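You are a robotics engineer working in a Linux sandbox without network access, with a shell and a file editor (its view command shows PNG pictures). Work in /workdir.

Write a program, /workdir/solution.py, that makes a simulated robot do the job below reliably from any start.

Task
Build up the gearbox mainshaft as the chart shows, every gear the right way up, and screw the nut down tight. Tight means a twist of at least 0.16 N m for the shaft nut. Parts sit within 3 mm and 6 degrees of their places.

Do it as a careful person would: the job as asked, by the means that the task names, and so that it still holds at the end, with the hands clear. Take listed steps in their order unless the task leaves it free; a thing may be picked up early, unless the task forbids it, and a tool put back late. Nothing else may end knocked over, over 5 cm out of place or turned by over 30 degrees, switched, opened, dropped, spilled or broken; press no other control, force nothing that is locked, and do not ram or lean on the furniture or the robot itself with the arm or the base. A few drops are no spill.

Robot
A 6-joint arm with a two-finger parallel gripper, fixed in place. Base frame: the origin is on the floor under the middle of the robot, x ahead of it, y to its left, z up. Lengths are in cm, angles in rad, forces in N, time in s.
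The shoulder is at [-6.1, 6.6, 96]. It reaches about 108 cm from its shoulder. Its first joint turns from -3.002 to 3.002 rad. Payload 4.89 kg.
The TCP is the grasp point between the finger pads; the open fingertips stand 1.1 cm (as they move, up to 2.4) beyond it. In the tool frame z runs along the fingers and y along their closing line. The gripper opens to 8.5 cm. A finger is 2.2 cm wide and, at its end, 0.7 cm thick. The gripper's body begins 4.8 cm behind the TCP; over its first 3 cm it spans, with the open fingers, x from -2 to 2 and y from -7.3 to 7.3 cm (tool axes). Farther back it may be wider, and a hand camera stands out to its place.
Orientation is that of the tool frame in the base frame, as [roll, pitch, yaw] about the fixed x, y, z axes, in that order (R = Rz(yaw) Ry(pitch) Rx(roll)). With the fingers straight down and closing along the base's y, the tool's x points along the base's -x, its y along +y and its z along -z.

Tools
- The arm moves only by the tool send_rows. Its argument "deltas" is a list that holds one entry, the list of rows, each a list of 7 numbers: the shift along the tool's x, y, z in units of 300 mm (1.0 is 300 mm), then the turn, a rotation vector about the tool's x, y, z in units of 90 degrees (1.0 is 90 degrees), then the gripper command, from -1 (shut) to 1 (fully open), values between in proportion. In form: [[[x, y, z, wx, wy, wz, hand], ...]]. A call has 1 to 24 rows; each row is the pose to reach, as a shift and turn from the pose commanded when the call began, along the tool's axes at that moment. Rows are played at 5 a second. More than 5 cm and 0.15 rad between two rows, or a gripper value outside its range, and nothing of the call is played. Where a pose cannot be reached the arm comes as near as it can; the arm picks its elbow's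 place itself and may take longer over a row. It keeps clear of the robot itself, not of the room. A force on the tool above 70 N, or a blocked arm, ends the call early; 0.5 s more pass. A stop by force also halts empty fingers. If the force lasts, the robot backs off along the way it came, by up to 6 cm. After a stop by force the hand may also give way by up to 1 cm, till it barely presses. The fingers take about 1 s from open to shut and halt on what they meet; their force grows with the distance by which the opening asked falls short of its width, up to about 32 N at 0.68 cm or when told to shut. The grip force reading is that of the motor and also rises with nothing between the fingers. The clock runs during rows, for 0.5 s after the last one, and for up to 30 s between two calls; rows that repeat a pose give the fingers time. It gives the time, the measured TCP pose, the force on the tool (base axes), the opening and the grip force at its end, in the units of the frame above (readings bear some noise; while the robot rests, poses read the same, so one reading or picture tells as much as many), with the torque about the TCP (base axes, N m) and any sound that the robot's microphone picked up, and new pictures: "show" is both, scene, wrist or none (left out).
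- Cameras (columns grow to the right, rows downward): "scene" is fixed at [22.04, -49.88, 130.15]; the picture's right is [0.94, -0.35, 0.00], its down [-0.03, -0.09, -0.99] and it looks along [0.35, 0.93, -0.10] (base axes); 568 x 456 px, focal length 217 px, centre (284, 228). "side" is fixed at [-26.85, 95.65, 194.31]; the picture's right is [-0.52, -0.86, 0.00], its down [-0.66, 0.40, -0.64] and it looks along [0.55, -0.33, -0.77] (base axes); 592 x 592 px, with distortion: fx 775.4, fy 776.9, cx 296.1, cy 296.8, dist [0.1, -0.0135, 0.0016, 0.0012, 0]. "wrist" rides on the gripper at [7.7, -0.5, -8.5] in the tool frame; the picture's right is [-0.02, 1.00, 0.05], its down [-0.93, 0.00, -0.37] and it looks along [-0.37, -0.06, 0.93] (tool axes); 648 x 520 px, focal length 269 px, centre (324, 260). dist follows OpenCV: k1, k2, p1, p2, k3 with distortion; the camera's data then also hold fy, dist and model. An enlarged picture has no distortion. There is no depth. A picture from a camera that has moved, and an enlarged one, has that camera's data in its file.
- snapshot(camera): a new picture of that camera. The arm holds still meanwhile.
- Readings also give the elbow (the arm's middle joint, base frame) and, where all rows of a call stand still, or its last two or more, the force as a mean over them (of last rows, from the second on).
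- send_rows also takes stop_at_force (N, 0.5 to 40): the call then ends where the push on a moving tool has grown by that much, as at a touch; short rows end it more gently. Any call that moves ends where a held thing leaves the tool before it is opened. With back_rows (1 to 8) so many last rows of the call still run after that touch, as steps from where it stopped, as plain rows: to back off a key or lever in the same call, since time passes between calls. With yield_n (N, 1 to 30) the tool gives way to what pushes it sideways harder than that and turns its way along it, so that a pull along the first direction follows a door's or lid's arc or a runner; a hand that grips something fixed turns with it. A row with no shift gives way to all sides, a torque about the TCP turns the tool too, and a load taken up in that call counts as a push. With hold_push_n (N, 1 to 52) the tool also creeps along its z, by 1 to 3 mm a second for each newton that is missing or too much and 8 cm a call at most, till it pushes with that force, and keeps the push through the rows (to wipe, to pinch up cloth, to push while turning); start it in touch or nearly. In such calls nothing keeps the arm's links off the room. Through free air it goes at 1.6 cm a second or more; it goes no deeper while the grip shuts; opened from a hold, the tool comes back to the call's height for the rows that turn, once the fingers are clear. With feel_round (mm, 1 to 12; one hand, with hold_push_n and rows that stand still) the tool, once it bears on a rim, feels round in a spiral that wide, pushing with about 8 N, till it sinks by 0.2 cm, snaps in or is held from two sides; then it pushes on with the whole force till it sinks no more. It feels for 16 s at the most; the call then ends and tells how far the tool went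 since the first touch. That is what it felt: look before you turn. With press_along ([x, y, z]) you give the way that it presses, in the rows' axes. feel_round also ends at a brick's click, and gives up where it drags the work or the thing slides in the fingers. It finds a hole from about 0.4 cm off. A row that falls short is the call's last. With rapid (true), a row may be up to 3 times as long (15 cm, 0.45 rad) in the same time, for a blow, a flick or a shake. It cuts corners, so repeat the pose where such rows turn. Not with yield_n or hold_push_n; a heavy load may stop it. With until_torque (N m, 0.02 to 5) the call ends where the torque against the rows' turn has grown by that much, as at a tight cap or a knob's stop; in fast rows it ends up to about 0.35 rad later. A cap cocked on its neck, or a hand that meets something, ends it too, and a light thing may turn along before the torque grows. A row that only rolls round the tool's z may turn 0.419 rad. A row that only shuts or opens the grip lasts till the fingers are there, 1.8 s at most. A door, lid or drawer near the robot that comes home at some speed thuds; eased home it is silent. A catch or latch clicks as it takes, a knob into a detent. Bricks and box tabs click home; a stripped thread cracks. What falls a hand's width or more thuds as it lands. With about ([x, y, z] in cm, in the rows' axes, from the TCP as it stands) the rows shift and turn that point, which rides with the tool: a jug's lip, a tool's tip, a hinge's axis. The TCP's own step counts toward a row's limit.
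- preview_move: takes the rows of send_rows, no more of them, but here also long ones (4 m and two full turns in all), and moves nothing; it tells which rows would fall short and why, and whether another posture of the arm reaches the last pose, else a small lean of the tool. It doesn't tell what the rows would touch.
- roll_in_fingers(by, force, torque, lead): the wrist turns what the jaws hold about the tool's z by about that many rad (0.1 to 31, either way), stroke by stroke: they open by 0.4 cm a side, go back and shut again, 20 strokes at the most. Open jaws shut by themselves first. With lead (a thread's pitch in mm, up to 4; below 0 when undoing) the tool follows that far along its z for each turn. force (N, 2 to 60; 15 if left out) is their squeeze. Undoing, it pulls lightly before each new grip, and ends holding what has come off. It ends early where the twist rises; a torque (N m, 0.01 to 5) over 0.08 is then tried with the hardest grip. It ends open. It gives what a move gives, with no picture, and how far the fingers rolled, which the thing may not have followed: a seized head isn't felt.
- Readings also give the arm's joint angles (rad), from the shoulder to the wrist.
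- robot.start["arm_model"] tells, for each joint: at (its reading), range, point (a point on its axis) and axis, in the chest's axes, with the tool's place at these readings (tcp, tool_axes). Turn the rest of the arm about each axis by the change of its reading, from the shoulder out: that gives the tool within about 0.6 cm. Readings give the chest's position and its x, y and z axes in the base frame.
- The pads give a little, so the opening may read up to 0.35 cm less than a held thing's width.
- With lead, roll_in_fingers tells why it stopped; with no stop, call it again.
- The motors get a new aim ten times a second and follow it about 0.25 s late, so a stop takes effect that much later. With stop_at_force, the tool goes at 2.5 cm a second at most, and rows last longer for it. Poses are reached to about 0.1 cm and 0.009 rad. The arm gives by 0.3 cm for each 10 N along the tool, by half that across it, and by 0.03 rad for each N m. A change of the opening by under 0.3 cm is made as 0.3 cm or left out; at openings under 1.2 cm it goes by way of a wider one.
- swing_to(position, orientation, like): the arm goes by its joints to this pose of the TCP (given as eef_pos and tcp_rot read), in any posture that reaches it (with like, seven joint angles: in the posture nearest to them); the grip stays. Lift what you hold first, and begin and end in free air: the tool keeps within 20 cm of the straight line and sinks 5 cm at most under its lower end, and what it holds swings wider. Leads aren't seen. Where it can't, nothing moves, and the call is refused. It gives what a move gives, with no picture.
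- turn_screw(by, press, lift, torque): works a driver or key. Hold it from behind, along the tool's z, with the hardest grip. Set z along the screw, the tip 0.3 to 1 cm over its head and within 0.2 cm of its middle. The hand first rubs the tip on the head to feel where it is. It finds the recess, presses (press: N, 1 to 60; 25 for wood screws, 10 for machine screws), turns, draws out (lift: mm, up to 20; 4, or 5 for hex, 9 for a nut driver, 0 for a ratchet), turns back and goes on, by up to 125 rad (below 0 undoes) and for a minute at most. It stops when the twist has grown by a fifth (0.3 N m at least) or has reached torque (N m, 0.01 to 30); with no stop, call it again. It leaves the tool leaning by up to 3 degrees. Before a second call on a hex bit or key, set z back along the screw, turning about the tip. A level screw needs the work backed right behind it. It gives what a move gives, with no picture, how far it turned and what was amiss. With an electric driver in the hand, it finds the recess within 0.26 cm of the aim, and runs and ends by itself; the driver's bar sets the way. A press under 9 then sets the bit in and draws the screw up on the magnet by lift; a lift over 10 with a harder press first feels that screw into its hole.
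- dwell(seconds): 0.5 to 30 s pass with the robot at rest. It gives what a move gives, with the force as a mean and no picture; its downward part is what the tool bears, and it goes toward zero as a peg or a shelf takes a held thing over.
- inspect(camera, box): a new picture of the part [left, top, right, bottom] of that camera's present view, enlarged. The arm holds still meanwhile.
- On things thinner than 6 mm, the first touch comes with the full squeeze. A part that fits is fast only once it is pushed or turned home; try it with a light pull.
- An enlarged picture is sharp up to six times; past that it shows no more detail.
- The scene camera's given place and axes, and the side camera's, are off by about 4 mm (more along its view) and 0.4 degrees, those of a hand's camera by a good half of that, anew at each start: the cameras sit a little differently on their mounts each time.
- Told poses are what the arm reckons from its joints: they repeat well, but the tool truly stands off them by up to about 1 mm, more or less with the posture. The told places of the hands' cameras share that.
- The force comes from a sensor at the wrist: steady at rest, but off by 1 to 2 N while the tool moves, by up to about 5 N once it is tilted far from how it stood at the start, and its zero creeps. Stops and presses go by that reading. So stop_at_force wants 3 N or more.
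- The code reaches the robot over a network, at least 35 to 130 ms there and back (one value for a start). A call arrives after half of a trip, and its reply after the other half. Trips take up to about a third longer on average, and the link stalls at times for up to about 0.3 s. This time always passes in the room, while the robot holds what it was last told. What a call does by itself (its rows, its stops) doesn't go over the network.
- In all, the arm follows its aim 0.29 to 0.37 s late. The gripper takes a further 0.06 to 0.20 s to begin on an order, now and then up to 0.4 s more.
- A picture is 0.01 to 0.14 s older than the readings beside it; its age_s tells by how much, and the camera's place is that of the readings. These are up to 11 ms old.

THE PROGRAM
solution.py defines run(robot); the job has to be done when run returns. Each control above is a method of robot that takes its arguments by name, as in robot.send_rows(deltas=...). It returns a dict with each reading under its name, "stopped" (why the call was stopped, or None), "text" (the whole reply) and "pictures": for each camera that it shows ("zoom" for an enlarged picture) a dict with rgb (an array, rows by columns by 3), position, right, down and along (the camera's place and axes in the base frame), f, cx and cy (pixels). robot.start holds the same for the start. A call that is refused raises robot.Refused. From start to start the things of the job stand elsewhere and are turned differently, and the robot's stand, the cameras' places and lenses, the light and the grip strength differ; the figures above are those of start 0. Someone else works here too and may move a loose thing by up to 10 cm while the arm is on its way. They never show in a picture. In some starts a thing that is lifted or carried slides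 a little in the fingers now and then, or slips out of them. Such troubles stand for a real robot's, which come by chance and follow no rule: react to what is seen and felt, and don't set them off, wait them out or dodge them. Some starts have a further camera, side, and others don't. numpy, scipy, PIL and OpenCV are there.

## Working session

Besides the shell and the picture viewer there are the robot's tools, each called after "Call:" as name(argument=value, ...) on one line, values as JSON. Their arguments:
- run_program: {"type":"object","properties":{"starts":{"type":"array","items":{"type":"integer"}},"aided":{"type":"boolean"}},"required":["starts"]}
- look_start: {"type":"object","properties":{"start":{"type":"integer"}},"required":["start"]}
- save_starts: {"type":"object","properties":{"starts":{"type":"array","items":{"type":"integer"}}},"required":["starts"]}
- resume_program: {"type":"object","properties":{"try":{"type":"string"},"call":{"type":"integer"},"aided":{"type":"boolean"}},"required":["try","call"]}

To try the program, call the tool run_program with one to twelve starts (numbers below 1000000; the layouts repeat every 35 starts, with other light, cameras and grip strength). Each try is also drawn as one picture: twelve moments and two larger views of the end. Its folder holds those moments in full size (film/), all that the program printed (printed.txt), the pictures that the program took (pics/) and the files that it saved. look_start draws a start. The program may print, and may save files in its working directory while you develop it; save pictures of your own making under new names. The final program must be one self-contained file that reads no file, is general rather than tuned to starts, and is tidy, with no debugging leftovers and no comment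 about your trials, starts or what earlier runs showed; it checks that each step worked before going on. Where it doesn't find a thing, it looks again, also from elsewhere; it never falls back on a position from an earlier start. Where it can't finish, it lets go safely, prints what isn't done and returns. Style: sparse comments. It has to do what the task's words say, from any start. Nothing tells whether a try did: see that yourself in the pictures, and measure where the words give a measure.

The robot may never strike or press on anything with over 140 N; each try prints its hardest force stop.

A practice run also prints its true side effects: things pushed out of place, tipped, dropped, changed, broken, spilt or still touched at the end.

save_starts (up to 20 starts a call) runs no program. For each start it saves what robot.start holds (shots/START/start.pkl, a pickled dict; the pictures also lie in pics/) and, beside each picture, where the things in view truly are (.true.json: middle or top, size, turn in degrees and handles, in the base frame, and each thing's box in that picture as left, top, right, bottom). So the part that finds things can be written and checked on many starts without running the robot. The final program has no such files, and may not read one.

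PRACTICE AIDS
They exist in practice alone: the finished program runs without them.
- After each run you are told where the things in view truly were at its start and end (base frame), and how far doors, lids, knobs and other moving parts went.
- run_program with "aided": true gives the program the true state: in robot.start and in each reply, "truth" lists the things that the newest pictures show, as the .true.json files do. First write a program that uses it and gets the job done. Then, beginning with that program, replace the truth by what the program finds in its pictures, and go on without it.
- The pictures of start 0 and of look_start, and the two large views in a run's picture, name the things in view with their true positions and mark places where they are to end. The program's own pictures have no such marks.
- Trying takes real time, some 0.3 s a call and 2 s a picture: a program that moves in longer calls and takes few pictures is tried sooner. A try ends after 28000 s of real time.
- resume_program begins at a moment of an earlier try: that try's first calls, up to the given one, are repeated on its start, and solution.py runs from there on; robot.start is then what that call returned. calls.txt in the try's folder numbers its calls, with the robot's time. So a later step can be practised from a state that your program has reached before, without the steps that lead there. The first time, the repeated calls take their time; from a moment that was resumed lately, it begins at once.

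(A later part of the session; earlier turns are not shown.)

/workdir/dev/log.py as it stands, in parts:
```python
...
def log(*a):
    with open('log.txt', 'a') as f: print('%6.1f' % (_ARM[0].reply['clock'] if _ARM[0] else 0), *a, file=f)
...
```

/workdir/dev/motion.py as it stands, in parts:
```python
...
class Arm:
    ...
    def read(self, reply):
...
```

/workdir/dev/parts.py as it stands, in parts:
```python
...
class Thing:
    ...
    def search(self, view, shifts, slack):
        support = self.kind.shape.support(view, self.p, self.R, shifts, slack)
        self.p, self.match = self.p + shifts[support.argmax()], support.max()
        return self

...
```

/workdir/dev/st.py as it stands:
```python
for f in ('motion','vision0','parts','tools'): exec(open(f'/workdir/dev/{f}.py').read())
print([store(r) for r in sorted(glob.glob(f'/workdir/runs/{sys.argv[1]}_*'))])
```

Call:
run_program(starts=[0,1,9,2,4,5,6,7], aided=true)

```text
start 0: the program ran to its end; ended at 572 s after 285 calls; force stops 0; side effects: none; picture: runs/012_start0/film.png
truly, at the start (base frame, cm): large bearing middle [56.7, 78.2, 74.5], turned 152.0 degrees; thrust washer middle [34.2, 77.3, 75.2], turned -57.0 degrees; gear bush middle [27.3, 81.5, 75.5], turned 81.0 degrees; first gear middle [73.0, 39.7, 75.5], turned 160.0 degrees; baulk ring middle [45.5, 73.6, 74.2], turned 172.0 degrees; synchro hub middle [47.6, 64.7, 74.7], turned 61.0 degrees; baulk ring middle [82.9, 14.7, 74.2], turned -127.0 degrees; gear bush middle [41.1, 53.7, 75.5], turned 118.0 degrees; second gear middle [61.9, 32.8, 75.5], turned -18.0 degrees; thrust washer middle [40.2, 80.7, 75.2], turned -58.0 degrees; third gear middle [89.0, 44.0, 74.9], turned -29.0 degrees;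 wide spacer middle [54.9, 48.6, 74.6], turned -105.0 degrees; fourth gear middle [61.0, 65.2, 74.9], turned 138.0 degrees; blue shim middle [46.6, 84.7, 75.2], turned -58.0 degrees; small bearing middle [71.3, 54.9, 74.4], turned 164.0 degrees; narrow spacer middle [37.9, 70.9, 74.3], turned -58.0 degrees
truly, at the end (base frame, cm): large bearing middle [62.3, 51.5, 78.9], turned 107.0 degrees; thrust washer middle [34.2, 77.3, 75.2], turned -57.0 degrees; gear bush middle [62.3, 51.5, 81.7], turned 47.0 degrees; first gear middle [62.3, 51.5, 81.7], turned -174.0 degrees; baulk ring middle [62.3, 51.5, 82.9], turned -166.0 degrees; synchro hub middle [62.3, 51.5, 84.0], turned 74.0 degrees; baulk ring middle [76.0, 33.6, 74.9], turned -81.0 degrees; gear bush middle [54.8, 62.5, 75.5], turned 110.0 degrees; second gear middle [61.9, 32.8, 75.5], turned -18.0 degrees; third gear middle [89.0, 44.0, 74.9], turned -29.0 degrees; wide spacer middle [54.9, 48.6, 74.6], turned -105.0 degrees; fourth gear middle [61.0, 65.2, 74.9], turned 138.0 degrees; blue shim middle [46.6, 84.7, 75.2], turned -58.0 degrees; small bearing middle [71.3, 54.9, 74.4], turned 164.0 degrees; narrow spacer middle [37.9, 70.9, 74.3], turned -58.0 degrees; fifth gear middle [78.7, 30.3, 74.9], turned 65.0 degrees
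setback gear bush it is not in the fingers
setback baulk ring it is not in the fingers
FAILED Trouble('it was not found')

start 1: the program ran to its end; ended at 1156 s after 508 calls; force stops 0; side effects: none; picture: runs/012_start1/film.png
truly, at the start (base frame, cm): large bearing middle [83.9, -15.5, 74.7], turned 95.0 degrees; thrust washer middle [41.6, 32.2, 75.4], turned -53.0 degrees; gear bush middle [48.3, 29.2, 75.7], turned -139.0 degrees; first gear middle [55.5, 22.5, 75.7], turned -31.0 degrees; baulk ring middle [81.3, 21.1, 74.4], turned 114.0 degrees; synchro hub middle [90.8, 11.4, 74.9], turned 19.0 degrees; baulk ring middle [85.5, -26.0, 74.4], turned 64.0 degrees; gear bush middle [97.4, -6.4, 75.7], turned 145.0 degrees; second gear middle [77.3, -0.2, 75.7], turned 22.0 degrees; thrust washer middle [47.4, 36.6, 75.4], turned -46.0 degrees; third gear middle [64.3, 28.9, 75.1], turned -174.0 degrees; wide spacer middle [73.5, -12.2, 74.8], turned -7.0 degrees; fourth gear middle [62.6, -1.5, 75.1], turned -57.0 degrees; blue shim middle [53.9, 41.6, 75.4], turned -53.0 degrees; small bearing middle [94.4, -24.9, 74.6], turned -147.0 degrees; narrow spacer middle [76.9, 30.0, 74.5], turned 137.0 degrees
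truly, at the end (base frame, cm): large bearing middle [72.5, 10.0, 79.1], turned 83.0 degrees; first gear middle [72.6, 10.0, 81.9], turned -44.0 degrees; baulk ring middle [72.5, 10.0, 85.2], turned 134.0 degrees; synchro hub middle [72.5, 10.0, 84.2], turned -53.0 degrees; second gear middle [72.5, 10.0, 86.5], turned -40.0 degrees; third gear middle [72.5, 9.9, 89.7], turned -151.0 degrees; wide spacer middle [72.5, 9.9, 91.6], turned 8.0 degrees; fourth gear middle [72.5, 9.9, 93.5], turned -44.0 degrees; blue shim middle [72.5, 9.9, 94.8], turned -84.0 degrees; small bearing middle [72.5, 9.9, 95.6], turned -126.0 degrees; narrow spacer middle [72.5, 10.0, 96.7], turned 121.0 degrees; fifth gear middle [72.5, 9.9, 98.3], turned 48.0 degrees; lock washer middle [72.5, 9.9, 99.6], turned -87.0 degrees; shaft nut middle [72.5, 9.9, 100.6], turned 27.0 degrees; chart middle [86.9, 42.9, 87.2], turned -54.0 degrees
setback second gear it sticks on the shaft
setback third gear it is not in the fingers
setback wide spacer it is not in the fingers
done cpu 121

start 9: the program ran to its end; ended at 1366 s after 635 calls; force stops 0; side effects: none; picture: runs/012_start9/film.png
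truly, at the start (base frame, cm): large bearing middle [58.9, -10.4, 74.7], turned 83.0 degrees; thrust washer middle [38.0, 12.5, 75.4], turned -40.0 degrees; gear bush middle [98.4, -8.2, 75.7], turned -4.0 degrees; first gear middle [77.9, -17.4, 75.7], turned -179.0 degrees; baulk ring middle [66.8, 16.2, 74.4], turned 156.0 degrees; synchro hub middle [84.6, -5.5, 74.9], turned -21.0 degrees; baulk ring middle [86.3, -26.4, 74.4], turned 174.0 degrees; gear bush middle [53.0, -2.8, 75.7], turned -112.0 degrees; second gear middle [65.2, 5.5, 75.7], turned -83.0 degrees; thrust washer middle [42.8, 18.3, 75.4], turned -39.0 degrees; third gear middle [48.1, 10.2, 75.1], turned -25.0 degrees; wide spacer middle [88.4, -32.1, 74.8], turned 168.0 degrees; fourth gear middle [89.6, -18.8, 75.1], turned 154.0 degrees; blue shim middle [47.4, 24.3, 75.4], turned -40.0 degrees; small bearing middle [104.2, -24.3, 74.6], turned 146.0 degrees; narrow spacer middle [57.6, 19.7, 74.5], turned 13.0 degrees
truly, at the end (base frame, cm): large bearing middle [72.4, -2.6, 79.1], turned 95.0 degrees; thrust washer middle [72.4, -2.6, 80.0], turned 74.0 degrees; gear bush middle [72.4, -2.7, 81.9], turned -40.0 degrees; first gear middle [72.4, -2.7, 81.9], turned -166.0 degrees; baulk ring middle [72.4, -2.6, 85.2], turned 147.0 degrees; synchro hub middle [72.4, -2.6, 84.2], turned -167.0 degrees; baulk ring middle [72.4, -2.7, 83.1], turned -88.0 degrees; gear bush middle [72.3, -2.6, 86.5], turned -108.0 degrees; second gear middle [72.3, -2.6, 86.5], turned -63.0 degrees; thrust washer middle [72.3, -2.6, 88.4], turned 73.0 degrees; third gear middle [72.4, -2.6, 89.7], turned 13.0 degrees; wide spacer middle [72.4, -2.6, 91.6], turned 93.0 degrees; fourth gear middle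 [72.4, -2.6, 93.5], turned 148.0 degrees; blue shim middle [72.4, -2.6, 94.8], turned -96.0 degrees; small bearing middle [72.4, -2.6, 95.6], turned 154.0 degrees; narrow spacer middle [72.4, -2.6, 96.7], turned -7.0 degrees
setback first gear it is not in the fingers
setback second gear it sticks on the shaft
setback third gear it sticks on the shaft
setback third gear it sticks on the shaft
setback third gear it sticks on the shaft
done cpu 133

start 2: the program ran to its end; ended at 1100 s after 485 calls; force stops 0; side effects: none; picture: runs/012_start2/film.png
truly, at the start (base frame, cm): large bearing middle [89.8, 44.4, 74.2], turned -162.0 degrees; thrust washer middle [34.7, 76.8, 74.9], turned -60.0 degrees; gear bush middle [65.8, 64.7, 75.2], turned 25.0 degrees; first gear middle [71.8, 24.9, 75.2], turned -47.0 degrees; baulk ring middle [64.9, 19.0, 73.9], turned 175.0 degrees; synchro hub middle [56.4, 63.5, 74.4], turned -81.0 degrees; baulk ring middle [48.0, 93.9, 73.9], turned -160.0 degrees; gear bush middle [33.7, 91.7, 75.2], turned 141.0 degrees; second gear middle [68.4, 35.1, 75.2], turned 148.0 degrees; thrust washer middle [40.3, 79.9, 74.9], turned -60.0 degrees; third gear middle [46.9, 74.0, 74.6], turned -74.0 degrees; wide spacer middle [60.7, 25.6, 74.3], turned -135.0 degrees; fourth gear middle [41.2, 63.0, 74.6], turned -117.0 degrees; blue shim middle [46.0, 83.1, 74.9], turned -51.0 degrees; small bearing middle [78.8, 46.5, 74.1], turned -60.0 degrees; narrow spacer middle [51.1, 49.0, 74.0], turned 33.0 degrees
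truly, at the end (base frame, cm): large bearing middle [62.6, 50.8, 78.6], turned -150.0 degrees; thrust washer middle [62.7, 50.9, 87.9], turned -60.0 degrees; gear bush middle [62.6, 50.8, 81.4], turned 18.0 degrees; first gear middle [62.6, 50.9, 81.4], turned -24.0 degrees; baulk ring middle [62.6, 50.8, 82.7], turned -179.0 degrees; synchro hub middle [62.7, 50.8, 83.7], turned -91.0 degrees; baulk ring middle [62.6, 50.8, 84.7], turned -178.0 degrees; gear bush middle [62.6, 50.8, 86.0], turned 150.0 degrees; second gear middle [62.6, 50.8, 86.0], turned -135.0 degrees; thrust washer middle [62.6, 50.8, 79.5], turned -58.0 degrees; third gear middle [62.6, 50.8, 89.2], turned -80.0 degrees; wide spacer middle [62.7, 50.8, 91.1], turned -115.0 degrees; fourth gear middle [62.6, 50.8, 93.0], turned -136.0 degrees; blue shim middle [62.6, 50.8, 94.3], turned -75.0 degrees; small bearing middle [62.7, 50.8, 95.1], turned -52.0 degrees; narrow spacer middle [62.6, 50.8, 96.2], turned 29.0 degrees
setback first gear it is not in the fingers
setback second gear it sticks on the shaft
done cpu 108

start 4: the program ran to its end; ended at 1378 s after 758 calls; force stops 0; side effects: ms bearing small is still touched; picture: runs/012_start4/film.png
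truly, at the start (base frame, cm): large bearing middle [62.0, 44.3, 75.4], turned 38.0 degrees; thrust washer middle [12.3, 81.7, 76.1], turned -44.0 degrees; gear bush middle [59.8, 65.0, 76.4], turned 24.0 degrees; first gear middle [46.3, 46.3, 76.4], turned -107.0 degrees; baulk ring middle [71.3, 25.4, 75.1], turned -67.0 degrees; synchro hub middle [57.4, 31.4, 75.6], turned 167.0 degrees; baulk ring middle [4.3, 86.0, 75.1], turned -153.0 degrees; gear bush middle [20.2, 97.4, 76.4], turned -109.0 degrees; second gear middle [76.3, 49.5, 76.4], turned 152.0 degrees; thrust washer middle [17.4, 87.2, 76.1], turned -43.0 degrees; third gear middle [36.7, 74.4, 75.8], turned -39.0 degrees; wide spacer middle [72.9, 64.6, 75.5], turned -172.0 degrees; fourth gear middle [25.4, 74.3, 75.8], turned 93.0 degrees; blue shim middle [22.1, 91.9, 76.1], turned -44.0 degrees; small bearing middle [35.5, 59.9, 75.3], turned -24.0 degrees; narrow spacer middle [78.6, 42.8, 75.2], turned -5.0 degrees
truly, at the end (base frame, cm): large bearing middle [45.2, 63.3, 79.8], turned 59.0 degrees; thrust washer middle [45.3, 63.3, 89.1], turned -44.0 degrees; gear bush middle [45.2, 63.3, 82.6], turned 17.0 degrees; first gear middle [45.2, 63.3, 82.6], turned -95.0 degrees; baulk ring middle [45.2, 63.3, 83.8], turned -30.0 degrees; synchro hub middle [45.2, 63.4, 84.9], turned -163.0 degrees; baulk ring middle [45.2, 63.3, 85.9], turned 173.0 degrees; gear bush middle [45.3, 63.3, 87.2], turned -156.0 degrees; second gear middle [45.2, 63.3, 87.2], turned -151.0 degrees; thrust washer middle [45.2, 63.3, 80.7], turned -54.0 degrees; third gear middle [45.2, 63.4, 90.4], turned 36.0 degrees; wide spacer middle [45.2, 63.4, 92.3], turned -160.0 degrees; fourth gear middle [45.2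, 63.4, 94.2], turned 62.0 degrees; blue shim middle [45.2, 63.4, 95.5], turned -66.0 degrees; small bearing middle [45.2, 63.3, 96.6], turned -21.0 degrees; narrow spacer middle [78.6, 42.8, 75.2], turned -5.0 degrees
setback gear bush it sticks on the shaft
setback second gear it sticks on the shaft
setback small bearing it sticks on the shaft
setback small bearing it sticks on the shaft
setback small bearing it sticks on the shaft
setback small bearing it sticks on the shaft
setback small bearing it sticks on the shaft
setback small bearing it sticks on the shaft
setback small bearing it sticks on the shaft
FAILED Trouble('it could not be fitted')

start 5: the program ran to its end; ended at 1091 s after 483 calls; force stops 0; side effects: none; picture: runs/012_start5/film.png
truly, at the start (base frame, cm): large bearing middle [55.6, 18.1, 74.6], turned 135.0 degrees; thrust washer middle [16.9, 83.7, 75.3], turned -51.0 degrees; gear bush middle [21.5, 98.4, 75.6], turned -79.0 degrees; first gear middle [39.5, 74.7, 75.6], turned 92.0 degrees; baulk ring middle [66.8, 42.1, 74.3], turned -99.0 degrees; synchro hub middle [64.1, 50.9, 74.8], turned -20.0 degrees; baulk ring middle [40.6, 52.4, 74.3], turned 49.0 degrees; gear bush middle [50.0, 45.2, 75.6], turned -174.0 degrees; second gear middle [70.8, 60.0, 75.6], turned -75.0 degrees; thrust washer middle [23.8, 88.8, 75.3], turned -57.0 degrees; third gear middle [59.1, 37.5, 75.0], turned -46.0 degrees; wide spacer middle [61.1, 57.9, 74.7], turned 31.0 degrees; fourth gear middle [28.3, 73.0, 75.0], turned 145.0 degrees; blue shim middle [28.6, 92.2, 75.3], turned -71.0 degrees; small bearing middle [42.1, 40.7, 74.5], turned -43.0 degrees; narrow spacer middle [36.3, 89.3, 74.4], turned -75.0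 degrees
truly, at the end (base frame, cm): large bearing middle [46.4, 60.0, 79.0], turned 175.0 degrees; thrust washer middle [46.4, 60.0, 88.3], turned -37.0 degrees; gear bush middle [46.4, 60.0, 86.4], turned -84.0 degrees; first gear middle [46.4, 60.0, 81.8], turned 82.0 degrees; baulk ring middle [46.4, 60.0, 83.1], turned -64.0 degrees; synchro hub middle [46.4, 60.0, 84.1], turned -5.0 degrees; baulk ring middle [46.3, 60.0, 85.1], turned 57.0 degrees; gear bush middle [46.4, 60.0, 81.8], turned -162.0 degrees; second gear middle [46.4, 60.0, 86.4], turned -64.0 degrees; thrust washer middle [46.4, 60.0, 79.9], turned -46.0 degrees; third gear middle [46.4, 60.0, 89.6], turned -24.0 degrees; wide spacer middle [46.4, 60.0, 91.5], turned 4.0 degrees; fourth gear middle [46.4, 60.0, 93.4], turned 127.0 degrees; blue shim middle [46.4, 60.0, 94.7], turned -71.0 degrees; small bearing middle [46.4, 60.0, 95.5], turned -31.0 degrees; narrow spacer middle [46.4, 60.0, 96.6], turned -79.0 degrees
setback second gear it sticks on the shaft
done cpu 107

start 6: the program ran to its end; ended at 1219 s after 537 calls; force stops 0; side effects: none; picture: runs/012_start6/film.png
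truly, at the start (base frame, cm): large bearing middle [55.1, 36.3, 75.0], turned -79.0 degrees; thrust washer middle [49.7, 65.1, 75.7], turned -81.0 degrees; gear bush middle [55.5, 79.3, 76.0], turned -14.0 degrees; first gear middle [68.4, 45.6, 76.0], turned -28.0 degrees; baulk ring middle [69.9, 20.4, 74.7], turned -99.0 degrees; synchro hub middle [79.5, 31.3, 75.2], turned 91.0 degrees; baulk ring middle [55.9, 58.8, 74.7], turned -158.0 degrees; gear bush middle [75.3, 6.5, 76.0], turned 128.0 degrees; second gear middle [81.7, 3.4, 76.0], turned -23.0 degrees; thrust washer middle [57.9, 66.9, 75.7], turned -87.0 degrees; third gear middle [57.7, 8.2, 75.4], turned -78.0 degrees; wide spacer middle [63.4, -0.7, 75.1], turned 28.0 degrees; fourth gear middle [50.8, 74.3, 75.4], turned 2.0 degrees; blue shim middle [65.1, 67.5, 75.7], turned -81.0 degrees; small bearing middle [68.9, 55.7, 74.9], turned -64.0 degrees; narrow spacer middle [61.9, -11.9, 74.8], turned 87.0 degrees
truly, at the end (base frame, cm): large bearing middle [66.3, 30.7, 79.4], turned -87.0 degrees; thrust washer middle [66.3, 30.7, 88.7], turned -77.0 degrees; gear bush middle [66.3, 30.7, 86.8], turned -44.0 degrees; first gear middle [66.3, 30.7, 82.2], turned -39.0 degrees; synchro hub middle [66.3, 30.7, 84.5], turned 22.0 degrees; baulk ring middle [66.3, 30.7, 85.5], turned 179.0 degrees; second gear middle [66.3, 30.7, 86.8], turned 0.0 degrees; third gear middle [66.3, 30.7, 90.0], turned -45.0 degrees; wide spacer middle [66.3, 30.7, 91.9], turned 99.0 degrees; fourth gear middle [66.3, 30.7, 93.8], turned -33.0 degrees; blue shim middle [66.3, 30.7, 95.1], turned -97.0 degrees; small bearing middle [66.3, 30.7, 95.9], turned -52.0 degrees; narrow spacer middle [66.3, 30.7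, 97.0], turned 128.0 degrees; fifth gear middle [66.3, 30.7, 98.6], turned 21.0 degrees; lock washer middle [66.3, 30.8, 99.9], turned -67.0 degrees; shaft nut middle [66.3, 30.7, 101.0], turned 106.0 degrees
setback baulk ring it is not in the fingers
setback second gear it sticks on the shaft
setback third gear it has shifted too far in the fingers
done cpu 115

start 7: the program ran to its end; ended at 932 s after 470 calls; force stops 0; side effects: none; picture: runs/012_start7/film.png
truly, at the start (base frame, cm): large bearing middle [49.4, 21.0, 74.5], turned 63.0 degrees; thrust washer middle [20.2, 78.9, 75.2], turned -61.0 degrees; gear bush middle [38.4, 37.7, 75.5], turned 12.0 degrees; first gear middle [51.1, 40.8, 75.5], turned -68.0 degrees; baulk ring middle [56.7, 4.4, 74.2], turned -71.0 degrees; synchro hub middle [76.0, 44.9, 74.7], turned -49.0 degrees; baulk ring middle [51.2, 64.2, 74.2], turned -114.0 degrees; gear bush middle [36.8, 94.2, 75.5], turned -41.0 degrees; second gear middle [38.1, 65.1, 75.5], turned -66.0 degrees; thrust washer middle [26.9, 83.0, 75.2], turned -64.0 degrees; third gear middle [58.1, 52.1, 74.9], turned 130.0 degrees; wide spacer middle [63.7, 32.3, 74.6], turned 83.0 degrees; fourth gear middle [28.8, 58.0, 74.9], turned -72.0 degrees; blue shim middle [32.2, 85.9, 75.2], turned -59.0 degrees; small bearing middle [42.8, 81.3, 74.4], turned 92.0 degrees; narrow spacer middle [35.9, 44.9, 74.3], turned 11.0 degrees
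truly, at the end (base frame, cm): baulk ring middle [46.9, 52.2, 85.0], turned -89.0 degrees; gear bush middle [46.9, 52.2, 86.3], turned -52.0 degrees; second gear middle [46.9, 52.2, 86.3], turned -17.0 degrees; thrust washer middle [28.5, 80.4, 74.6], turned -68.0 degrees; third gear middle [58.1, 52.1, 74.9], turned 130.0 degrees; wide spacer middle [63.7, 32.3, 74.6], turned 83.0 degrees; fourth gear middle [28.8, 58.0, 74.9], turned -72.0 degrees; blue shim middle [32.2, 85.9, 75.2], turned -59.0 degrees; small bearing middle [42.8, 81.3, 74.4], turned 92.0 degrees; narrow spacer middle [35.9, 44.9, 74.3], turned 11.0 degrees; fifth gear middle [57.0, 26.0, 74.9], turned 48.0 degrees; lock washer middle [63.2, 21.8, 75.2], turned -61.0 degrees; shaft nut middle [47.3, 72.7, 74.4], turned -7.0 degrees; chart middle [63.8, 80.0, 87.1], turned -69.0 degrees
setback thrust washer it is not in the fingers
setback baulk ring it is not in the fingers
setback second gear it sticks on the shaft
setback second gear it sticks on the shaft
FAILED Trouble('it was not found')
```

```bash
cd /workdir; python3 dev/st.py 012; for s in 0 1 9 2 6 7; do echo "## $s"; grep -B1 -A3 'LOST' runs/012_start$s/log.txt | grep -v -E 'SETBACK|^--' | sed -E 's/\| F.*\] w/w/' | cut -c1-150; done; echo; grep -h SLID runs/012*/log.txt | wc -l
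```

```text
[18, 64, 63, 118, 67, 72, 44, 86]
## 0
 186.4    lifted w 3.38 g 29.7
 189.1    LOST w 2.36 g 0.0 heard: thud stopped in row 9: the held thing left the tool; the commanded pose is now the measured one
 192.6    lost at [ 54.19  54.35 104.27] now true [  0.61   8.15 -30.47] tilt 90
 192.6 ===== gear bush 6.2
 288.6    lifted w 5.28 g 26.2
 292.5    LOST w 4.37 g 0.1 heard: thud stopped in row 16: the held thing left the tool; the commanded pose is now the measured one
 295.9    lost at [ 64.53  49.51 104.36] now true [ 11.47 -15.91 -29.86] tilt 15
 295.9 ===== baulk ring 8.75
## 1
 617.5    lifted w 6.99 g 39.4
 619.6    LOST w 6.04 g 0.1 heard: thud stopped in row 7: the held thing left the tool; the commanded pose is now the measured one
 623.0    lost at [ 70.95  20.67 104.5 ] now true [  0.25   4.03 -30.5 ] tilt 0
 623.0 ===== third gear 14.6
 688.1    shut w 2.2 g 0.0
 688.1    LOST w 2.2 g 0.0
 691.5    lost at [ 73.49 -12.25  73.97] now true [0.01 0.05 0.03] tilt 0
 691.5 ===== wide spacer 16.8
## 9
 231.8    shut w 3.51 g 0.1
 231.8    LOST w 3.51 g 0.1
 235.6    lost at [ 77.81 -17.43  73.82] now true [0.09 0.03 0.18] tilt 0
 235.6 ===== first gear 6.2
## 2
 230.2    shut w 3.52 g 0.1
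 230.2    LOST w 3.52 g 0.1
 233.6    lost at [71.86 24.98 73.38] now true [-0.06 -0.08  0.12] tilt 0
 233.6 ===== first gear 6.2
## 6
 366.5    lifted w 5.27 g 30.7
 368.1    LOST w 4.32 g 0.1 stopped in row 4: the held thing left the tool; the commanded pose is now the measured one
 371.6    lost at [61.61 54.01 93.12] now true [ -2.91   3.29 -18.82] tilt 0
 371.6 ===== baulk ring 10.8
## 7
 198.4    lifted w 3.79 g 0.0 stopped in row 4: the held thing left the tool; the commanded pose is now the measured one
 198.4    LOST w 3.79 g 0.0 stopped in row 4: the held thing left the tool; the commanded pose is now the measured one
 201.8    lost at [26.99 82.98 81.41] now true [-0.09  0.02 -6.41] tilt 0
 201.8 ===== thrust washer 5.8
 459.8    lifted w 5.28 g 34.2
 461.5    LOST w 4.37 g 0.0 heard: thud stopped in row 5: the held thing left the tool; the commanded pose is now the measured one
 464.9    lost at [52.13 41.24 93.14] now true [ -5.23  10.96 -10.64] tilt 0
 464.9 ===== baulk ring 10.8

21
```

```bash
cd /workdir && cat > dev/sec.sh <<'E'
# run start part [n]
sed -n "/===== $3/,\$p" /workdir/runs/$1_start$2/log.txt | sed -E 's/T \[[^]]*\] //; s/ g [0-9.]+//; s/stopped in row.*asked.*//' | head -${4:-30} | tail -n +${5:-1} | cut -c1-140
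E
sh dev/sec.sh 012 5 'second gear' 22; sh dev/sec.sh 012 4 'small bearing' 22
```

```text
 433.3 ===== second gear 10.8
 433.3   grasp lean 42 turn 0 free 1.53 shaft 0.49 of 52
 438.3   look [ 0.03  0.06 -0.01] m 0.84 true [-0.01  0.11  0.09] tilt 0
 442.2    down [-0.07  0.07 -0.08] | F [ 1.5 -0.4  1.3] w 8.51
 443.9    shut | F [ 2.1 -0.5  1.8] w 7.84
 445.4    lifted | F [ 1.7 -0.4 -3.9] w 7.84
 450.4   in hand [0.17 0.03 0.05] tilt -0.1 m 0.79 true [-0.    0.1   0.17] tilt 0 
 459.1    sank z 15.10 off [0.02 0.09] | F [ 2.9  0.2 -3.2] w 7.84
 459.1   in hand [-0.02 -0.05  0.01] tilt -0.5 m 0.81 true [-0.05 -0.09  0.07] tilt 0 
 461.6     probe +0.63 at +0.594 [-0.29  0.81 -0.84]
 462.9     probe +0.73 at +0.626 [-1.57  0.86 -0.91]
 465.0     probe -0.63 at -0.462 [5.27 0.85 0.82]
 465.0   felt 0.082 play 0.544 of 0.525
 470.1    STOP z 13.38 off [0.02 0.04] | F [ 2.  -1.5 -4.4] w 7.84 
 470.1   in hand [0.03 0.02 0.01] tilt -0.2 m 0.78 true [-0.04 -0.01  0.1 ] tilt 0 
 472.3      pressed z 13.31 off [-0.02  0.06] | F [ 3.9  0.2 -3.3] w 7.84
 475.5    STOP z 12.92 off [0.02 0.02] | F [ 5.7 -0.3 -5.5] w 7.84 
 475.5   in hand [ 0.   -0.01 -0.  ] tilt 0.1 m 0.79 true [-0.1  -0.03  0.05] tilt 0 
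 477.8      pressed z 12.79 off [-0.01 -0.03] | F [ 5.1 -0.6 -3.3] w 7.84
 481.0    STOP z 12.41 off [0.05 0.03] | F [ 2.2 -0.3 -4.7] w 7.84 
 481.0   in hand [-0.02 -0.02 -0.01] tilt -0.2 m 0.79 true [-0.03 -0.04  0.07] tilt 0 
 483.2      pressed z 12.30 off [-0.01 -0.03] | F [ 4.4 -0.6 -3.8] w 7.84
 841.7 ===== small bearing 21.0
 841.7   grasp lean 35 turn -7 free 1.63 shaft 1.38 of 81
 847.0   look [0.08 0.02 0.04] m 0.89 true [-0.13  0.1   0.11] tilt 0
 850.8    down [ 0.02  0.   -0.01] | F [ 2.5  1.5 -3.7] w 5.88
 852.7    shut | F [ 2.4  1.6 -3.3] w 4.69
 854.1    lifted | F [ 1.9  1.7 -4.4] w 4.69
 858.3   in hand [-0.01  0.   -0.01] tilt 0.1 m 0.87 true [-0.17  0.04  0.11] tilt 0 
 864.1    sank z 22.59 off [ 0.08 -0.04] | F [ 1.6  2.1 -4.2] w 4.69
 864.1   in hand [ 0.01 -0.01  0.01] tilt 0.1 m 0.87 true [-0.18  0.02  0.14] tilt 0 
 866.7     probe +0.53 at +0.515 [-1.72 -0.93 -1.02]
 868.5     probe -0.53 at -0.368 [ 3.39 -0.42 -0.53]
 868.5   felt 0.074 play 0.442 of 0.425
 873.4    STOP z 21.34 off [ 0.   -0.03] | F [ 2.4  1.8 -4. ] w 4.69 
 873.4   in hand [-0.01  0.03  0.02] tilt 0.0 m 0.87 true [-0.17  0.11  0.1 ] tilt 0 
 875.8      pressed z 21.35 off [-0.01  0.01] | F [ 1.6  1.2 -0.8] w 4.69
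 878.6    STOP z 21.35 off [0. 0.] | F [ 1.8  1.7 -4.3] w 4.69 
 878.6   in hand [-0.01  0.    0.01] tilt 0.1 m 0.88 true [-0.14  0.1   0.08] tilt 0 
 881.0      pressed z 21.37 off [-0.01  0.  ] | F [ 1.9  1.6 -0.5] w 4.69
 883.9    STOP z 21.37 off [-0.01  0.  ] | F [ 1.8  1.4 -4.5] w 4.69 
 883.9   in hand [-0.   -0.   -0.01] tilt 0.1 m 0.87 true [-0.13  0.11  0.07] tilt 0 
 886.4      pressed z 21.35 off [-0. -0.] | F [ 1.8  1.6 -0.5] w 4.69
 889.2    STOP z 21.35 off [-0.01  0.  ] | F [ 2.   1.4 -4.4] w 4.69 
```

```bash
cd /workdir && cat > dev/summ.py <<'E'
import sys,re,glob,numpy as np
np.set_printoptions(suppress=True,precision=2,linewidth=220)
what=sys.argv[2]
for f in sorted(glob.glob(f'/workdir/runs/{sys.argv[1]}_*/log.txt')):
    L=open(f).read().split('\n'); out=[]; seat=z=felt=None; n=0
    for l in L:
        m=re.search(r'===== (.*) ([\d.]+)$',l)
        if m: seat=float(m[2])
        m=re.search(r'(sank|STOP) z ([-\d.]+)',l)
        if m: z=float(m[2]); n+=m[1]=='STOP'
        m=re.search(r'felt ([-\d.]+)',l)
        if m: felt=float(m[1])
        m=re.search(r'SEATED \[(.*?)\] m ([\d.]+)',l)
        if m:
            out.append(dict(land=100*(z-seat),seen=100*float(m[1].split()[2]),match=100*float(m[2]),felt=100*(felt or 0),stops=n)[what]); n=0; felt=None
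    print(f.split('/')[-2][9:].rjust(5),what,' '.join('%3.0f'%v for v in out))
E
for w in land seen match felt stops; do python3 dev/summ.py 012 $w; echo; done; grep -h measure_shaft runs/012_start4/log.txt; sh dev/sec.sh 012 5 'second gear' 50 23 | grep -v 'in hand'; sh dev/sec.sh 012 9 'first gear' 14; sh dev/sec.sh 012 1 'wide spacer' 5
```

```text
    0 land   5  65   5   1   3   3
    1 land   3  60  35  -1   3   7  23   3  -4   4   6   5   0  48   3   1   3  20   5
    2 land   5  62   4   2   8   7  22   8   1   5   5   2   6  51   6   0   4  21   6
    4 land   4  69   0   1   5   4  29   4   0   3  -1   6   3  42
    5 land   7  54   4   4   7   8  34   4   7   9   4   4   3  59  21  -3   2  23   5
    6 land   9  58   1   0   3   4  31   2  -2   5  22   3   4  12   3  -2  -2  38   1
    7 land   3  64   5   3   5   6  32   5   4
    9 land   3  57   5   2   3   5  29   2  -4   0   1   4   3  54   4  -3  -1  28   3

    0 seen  -0   2   1  -1  -0   3
    1 seen   1   1   4  -0   2   3   4   4   1   3   2   2   2  -0   2  -1   1  -1   4
    2 seen   4   4   3   2   3   4   3   4   2   5   6   5   3   4   2   2   2   3   7
    4 seen   2   1   3  -3   1   1   1   1  -2   1   1  -0   0   1
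    5 seen   4   2   3   1   3   6   5   6  -1   4   4   3   2   4   1   1   2  -0  10
    6 seen   4   5   4  -2   2   3   5   4  -1   4   3   3   2  -0   4  -2   1  -2   5
    7 seen   4   3   4   2   3   3   6   2   2
    9 seen   0   3   1  -0   1   2   2   3  -3  -1   5   1  -2  -2   1   1   6   1   2

    0 match  81  86  90  82  79  86
    1 match  84  81  82  75  79  86  86  82  73  87  74  79  72  85  82  79  80  87  85
    2 match  84  87  91  80  80  89  84  85  80  87  84  91  85  80  84  88  92  89  88
    4 match  81  88  90  84  79  92  85  84  76  87  86  90  85  80
    5 match  83  87  92  77  76  87  83  85  80  86  77  87  83  79  85  85  92  84  89
    6 match  84  88  88  78  79  90  87  85  74  88  78  88  85  81  86  89  93  87  86
    7 match  83  85  83  75  73  85  80  81  66
    9 match  82  85  83  81  82  84  89  82  73  91  75  79  81  89  87  87  75  85  80

    0 felt   4   9   2   8  -2   3
    1 felt   3   1   0   2   1   6   2   6  12   3   2   3   5   4   1   0   0   0   0
    2 felt   2   9   6   4  -1   3   4   6  12   9   9   8   3   8   2   0   0   0   0
    4 felt   3  10   4   8   3   5   6  11  15   6  10   8   8  11
    5 felt  -3  -0  -1   1  -3  -3  -2   5  12   1   8   7   8  14   1   0   0   0   0
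    6 felt   2   5   2   4   4   1  -2   4  15  14   6   4   4   0   8   0   0   0   0
    7 felt   0   4   2   4   7   0   1   3  13
    9 felt   5   8   0   6   8   6   6   3  12   5  27   3   2  11   4   0   0   0   0

    0 stops   1   1   1   1   1   1
    1 stops   1   1   1   1   1   1   1   1   8   1   3   1   1   1   1   1   1   2   1
    2 stops   2   1   1   1   1   1   1   1   8   1   1   1   1   1   2   1   1   1   2
    4 stops   1   1   1   1   1   1   1  10   8   1   1   2   2   1
    5 stops   1   1   1   1   1   2   1   1   8   1   2   1   3   1   2   2   1   1   1
    6 stops   1   1   1   1   1   2   1   1   8   1  10   1   1   1   1   1   1   1   2
    7 stops   1   1   1   1   1   2   2   1  15
    9 stops   1   1   1   1   1   2   1   1   8   1  23   1   1   1   1   1   1   1   1

  33.8 measure_shaft True [45.299, 63.247, 74.563] [0.6978, 0.7163, 0.0] [-0.11191, 0.25515, -0.03854, -0.0017, -0.00251, 0.0026]
 486.3    STOP z 12.00 off [-0.   -0.01] | F [ 5.5 -1.5 -5.8] w 7.84 
 488.6      pressed z 11.99 off [0.03 0.03] | F [ 5.9  1.  -3.7] w 7.84
 491.6    STOP z 11.78 off [0.06 0.04] | F [ 2.5  0.1 -4.1] w 7.84 
 493.9      pressed z 11.67 off [0.02 0.02] | F [ 2.1 -0.9 -3.3] w 7.84
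 496.9    STOP z 11.57 off [0.01 0.04] | F [ 2.3  0.3 -4.6] w 7.84 
 499.1      pressed z 11.55 off [-0.01 -0.01] | F [ 2.9 -2.9 -2.8] w 7.84
 500.3 SETBACK it sticks on the shaft
 500.3 ===== second gear 10.8
 508.9   grasp lean 42 turn 0 free 1.54 shaft 0.49 of 113
 508.9   lay down at [56.4  19.91 73.83]
 518.1    STOP z 0.56 off [-0.01  0.08] | F [ 1.2 -1.  -4.2] w 7.84 
 521.5 note second gear [56.4  19.91 73.83] tilt 0 m 0.00 e 0.00
 521.5   grasp lean 42 turn 0 free 1.54 shaft 0.49 of 113
 524.2   look [-0.03  0.11  0.03] m 0.80 true [ 0.03 -0.02  0.04] tilt 0
 528.1    down [-0.02  0.06 -0.  ] | F [ 0.9 -1.1  1.4] w 8.51
 530.1    shut | F [ 1.2 -1.5  2. ] w 7.84
 531.6    lifted | F [ 1.3 -0.7 -5.1] w 7.84
 545.9    sank z 15.11 off [0.07 0.08] | F [ 2.7 -0.2 -4.1] w 7.84
 548.4     probe +0.63 at +0.372 [-9.29 -1.09 -1.17]
 550.5     probe -0.63 at -0.139 [13.14  0.66 -1.14]
 550.5   felt 0.117 play 0.256 of 0.525
 557.3    STOP z 10.87 off [0.02 0.03] | F [ 1.7 -0.4 -1.5] w 7.84 
 560.7   SEATED [-0.01  0.03 -0.01] m 0.80 [(-0.01, 0.8), (0.26, 0.26), (0.6, 0.14), (0.86, 0.17)] true [0.   0.09 0.07] tilt 0
 221.6 ===== first gear 6.2
 221.6   grasp lean 44 turn 0 free 3.55 shaft 1.14 of 83
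 226.2   look [ 0.12 -0.05 -0.02] m 0.81 true [-0.01 -0.    0.14] tilt 0
 230.1    down [-0.07 -0.07 -0.01] | F [ 0.7  1.7 -0.5] w 5.73
 231.8    shut | F [ 0.7  1.9 -0.4] w 3.51
 231.8    LOST | F [ 0.7  1.9 -0.4] w 3.51
 231.8 SETBACK it is not in the fingers
 235.6    lost at [ 77.81 -17.43  73.82] now true [0.09 0.03 0.18] tilt 0
 235.6 ===== first gear 6.2
 238.5 note first gear [ 72.97 -20.05  73.88] tilt 0 m 0.93 e 3.15
 238.5   grasp lean 44 turn 0 free 3.93 shaft 1.14 of 101
 244.1   look [ 0.12 -0.03 -0.02] m 0.79 true [0.01 0.07 0.14] tilt 0
 248.0    down [-0.07 -0.08  0.02] | F [ 0.2  2.4 -0.5] w 5.73
 249.9    shut | F [1.  3.2 1.2] w 4.48
 676.9 ===== wide spacer 16.8
 676.9   grasp lean 40 turn 0 free 2.56 shaft 1.22 of 315
 682.5   look [ 0.   -0.03  0.03] m 0.85 true [-0.    0.07  0.03] tilt 0
 686.4    down [-0.02  0.01  0.01] | F [ 0.  -0.4 -0.2] w 4.39
 688.1    shut | F [-0.1 -0.5 -0.1] w 2.2
```

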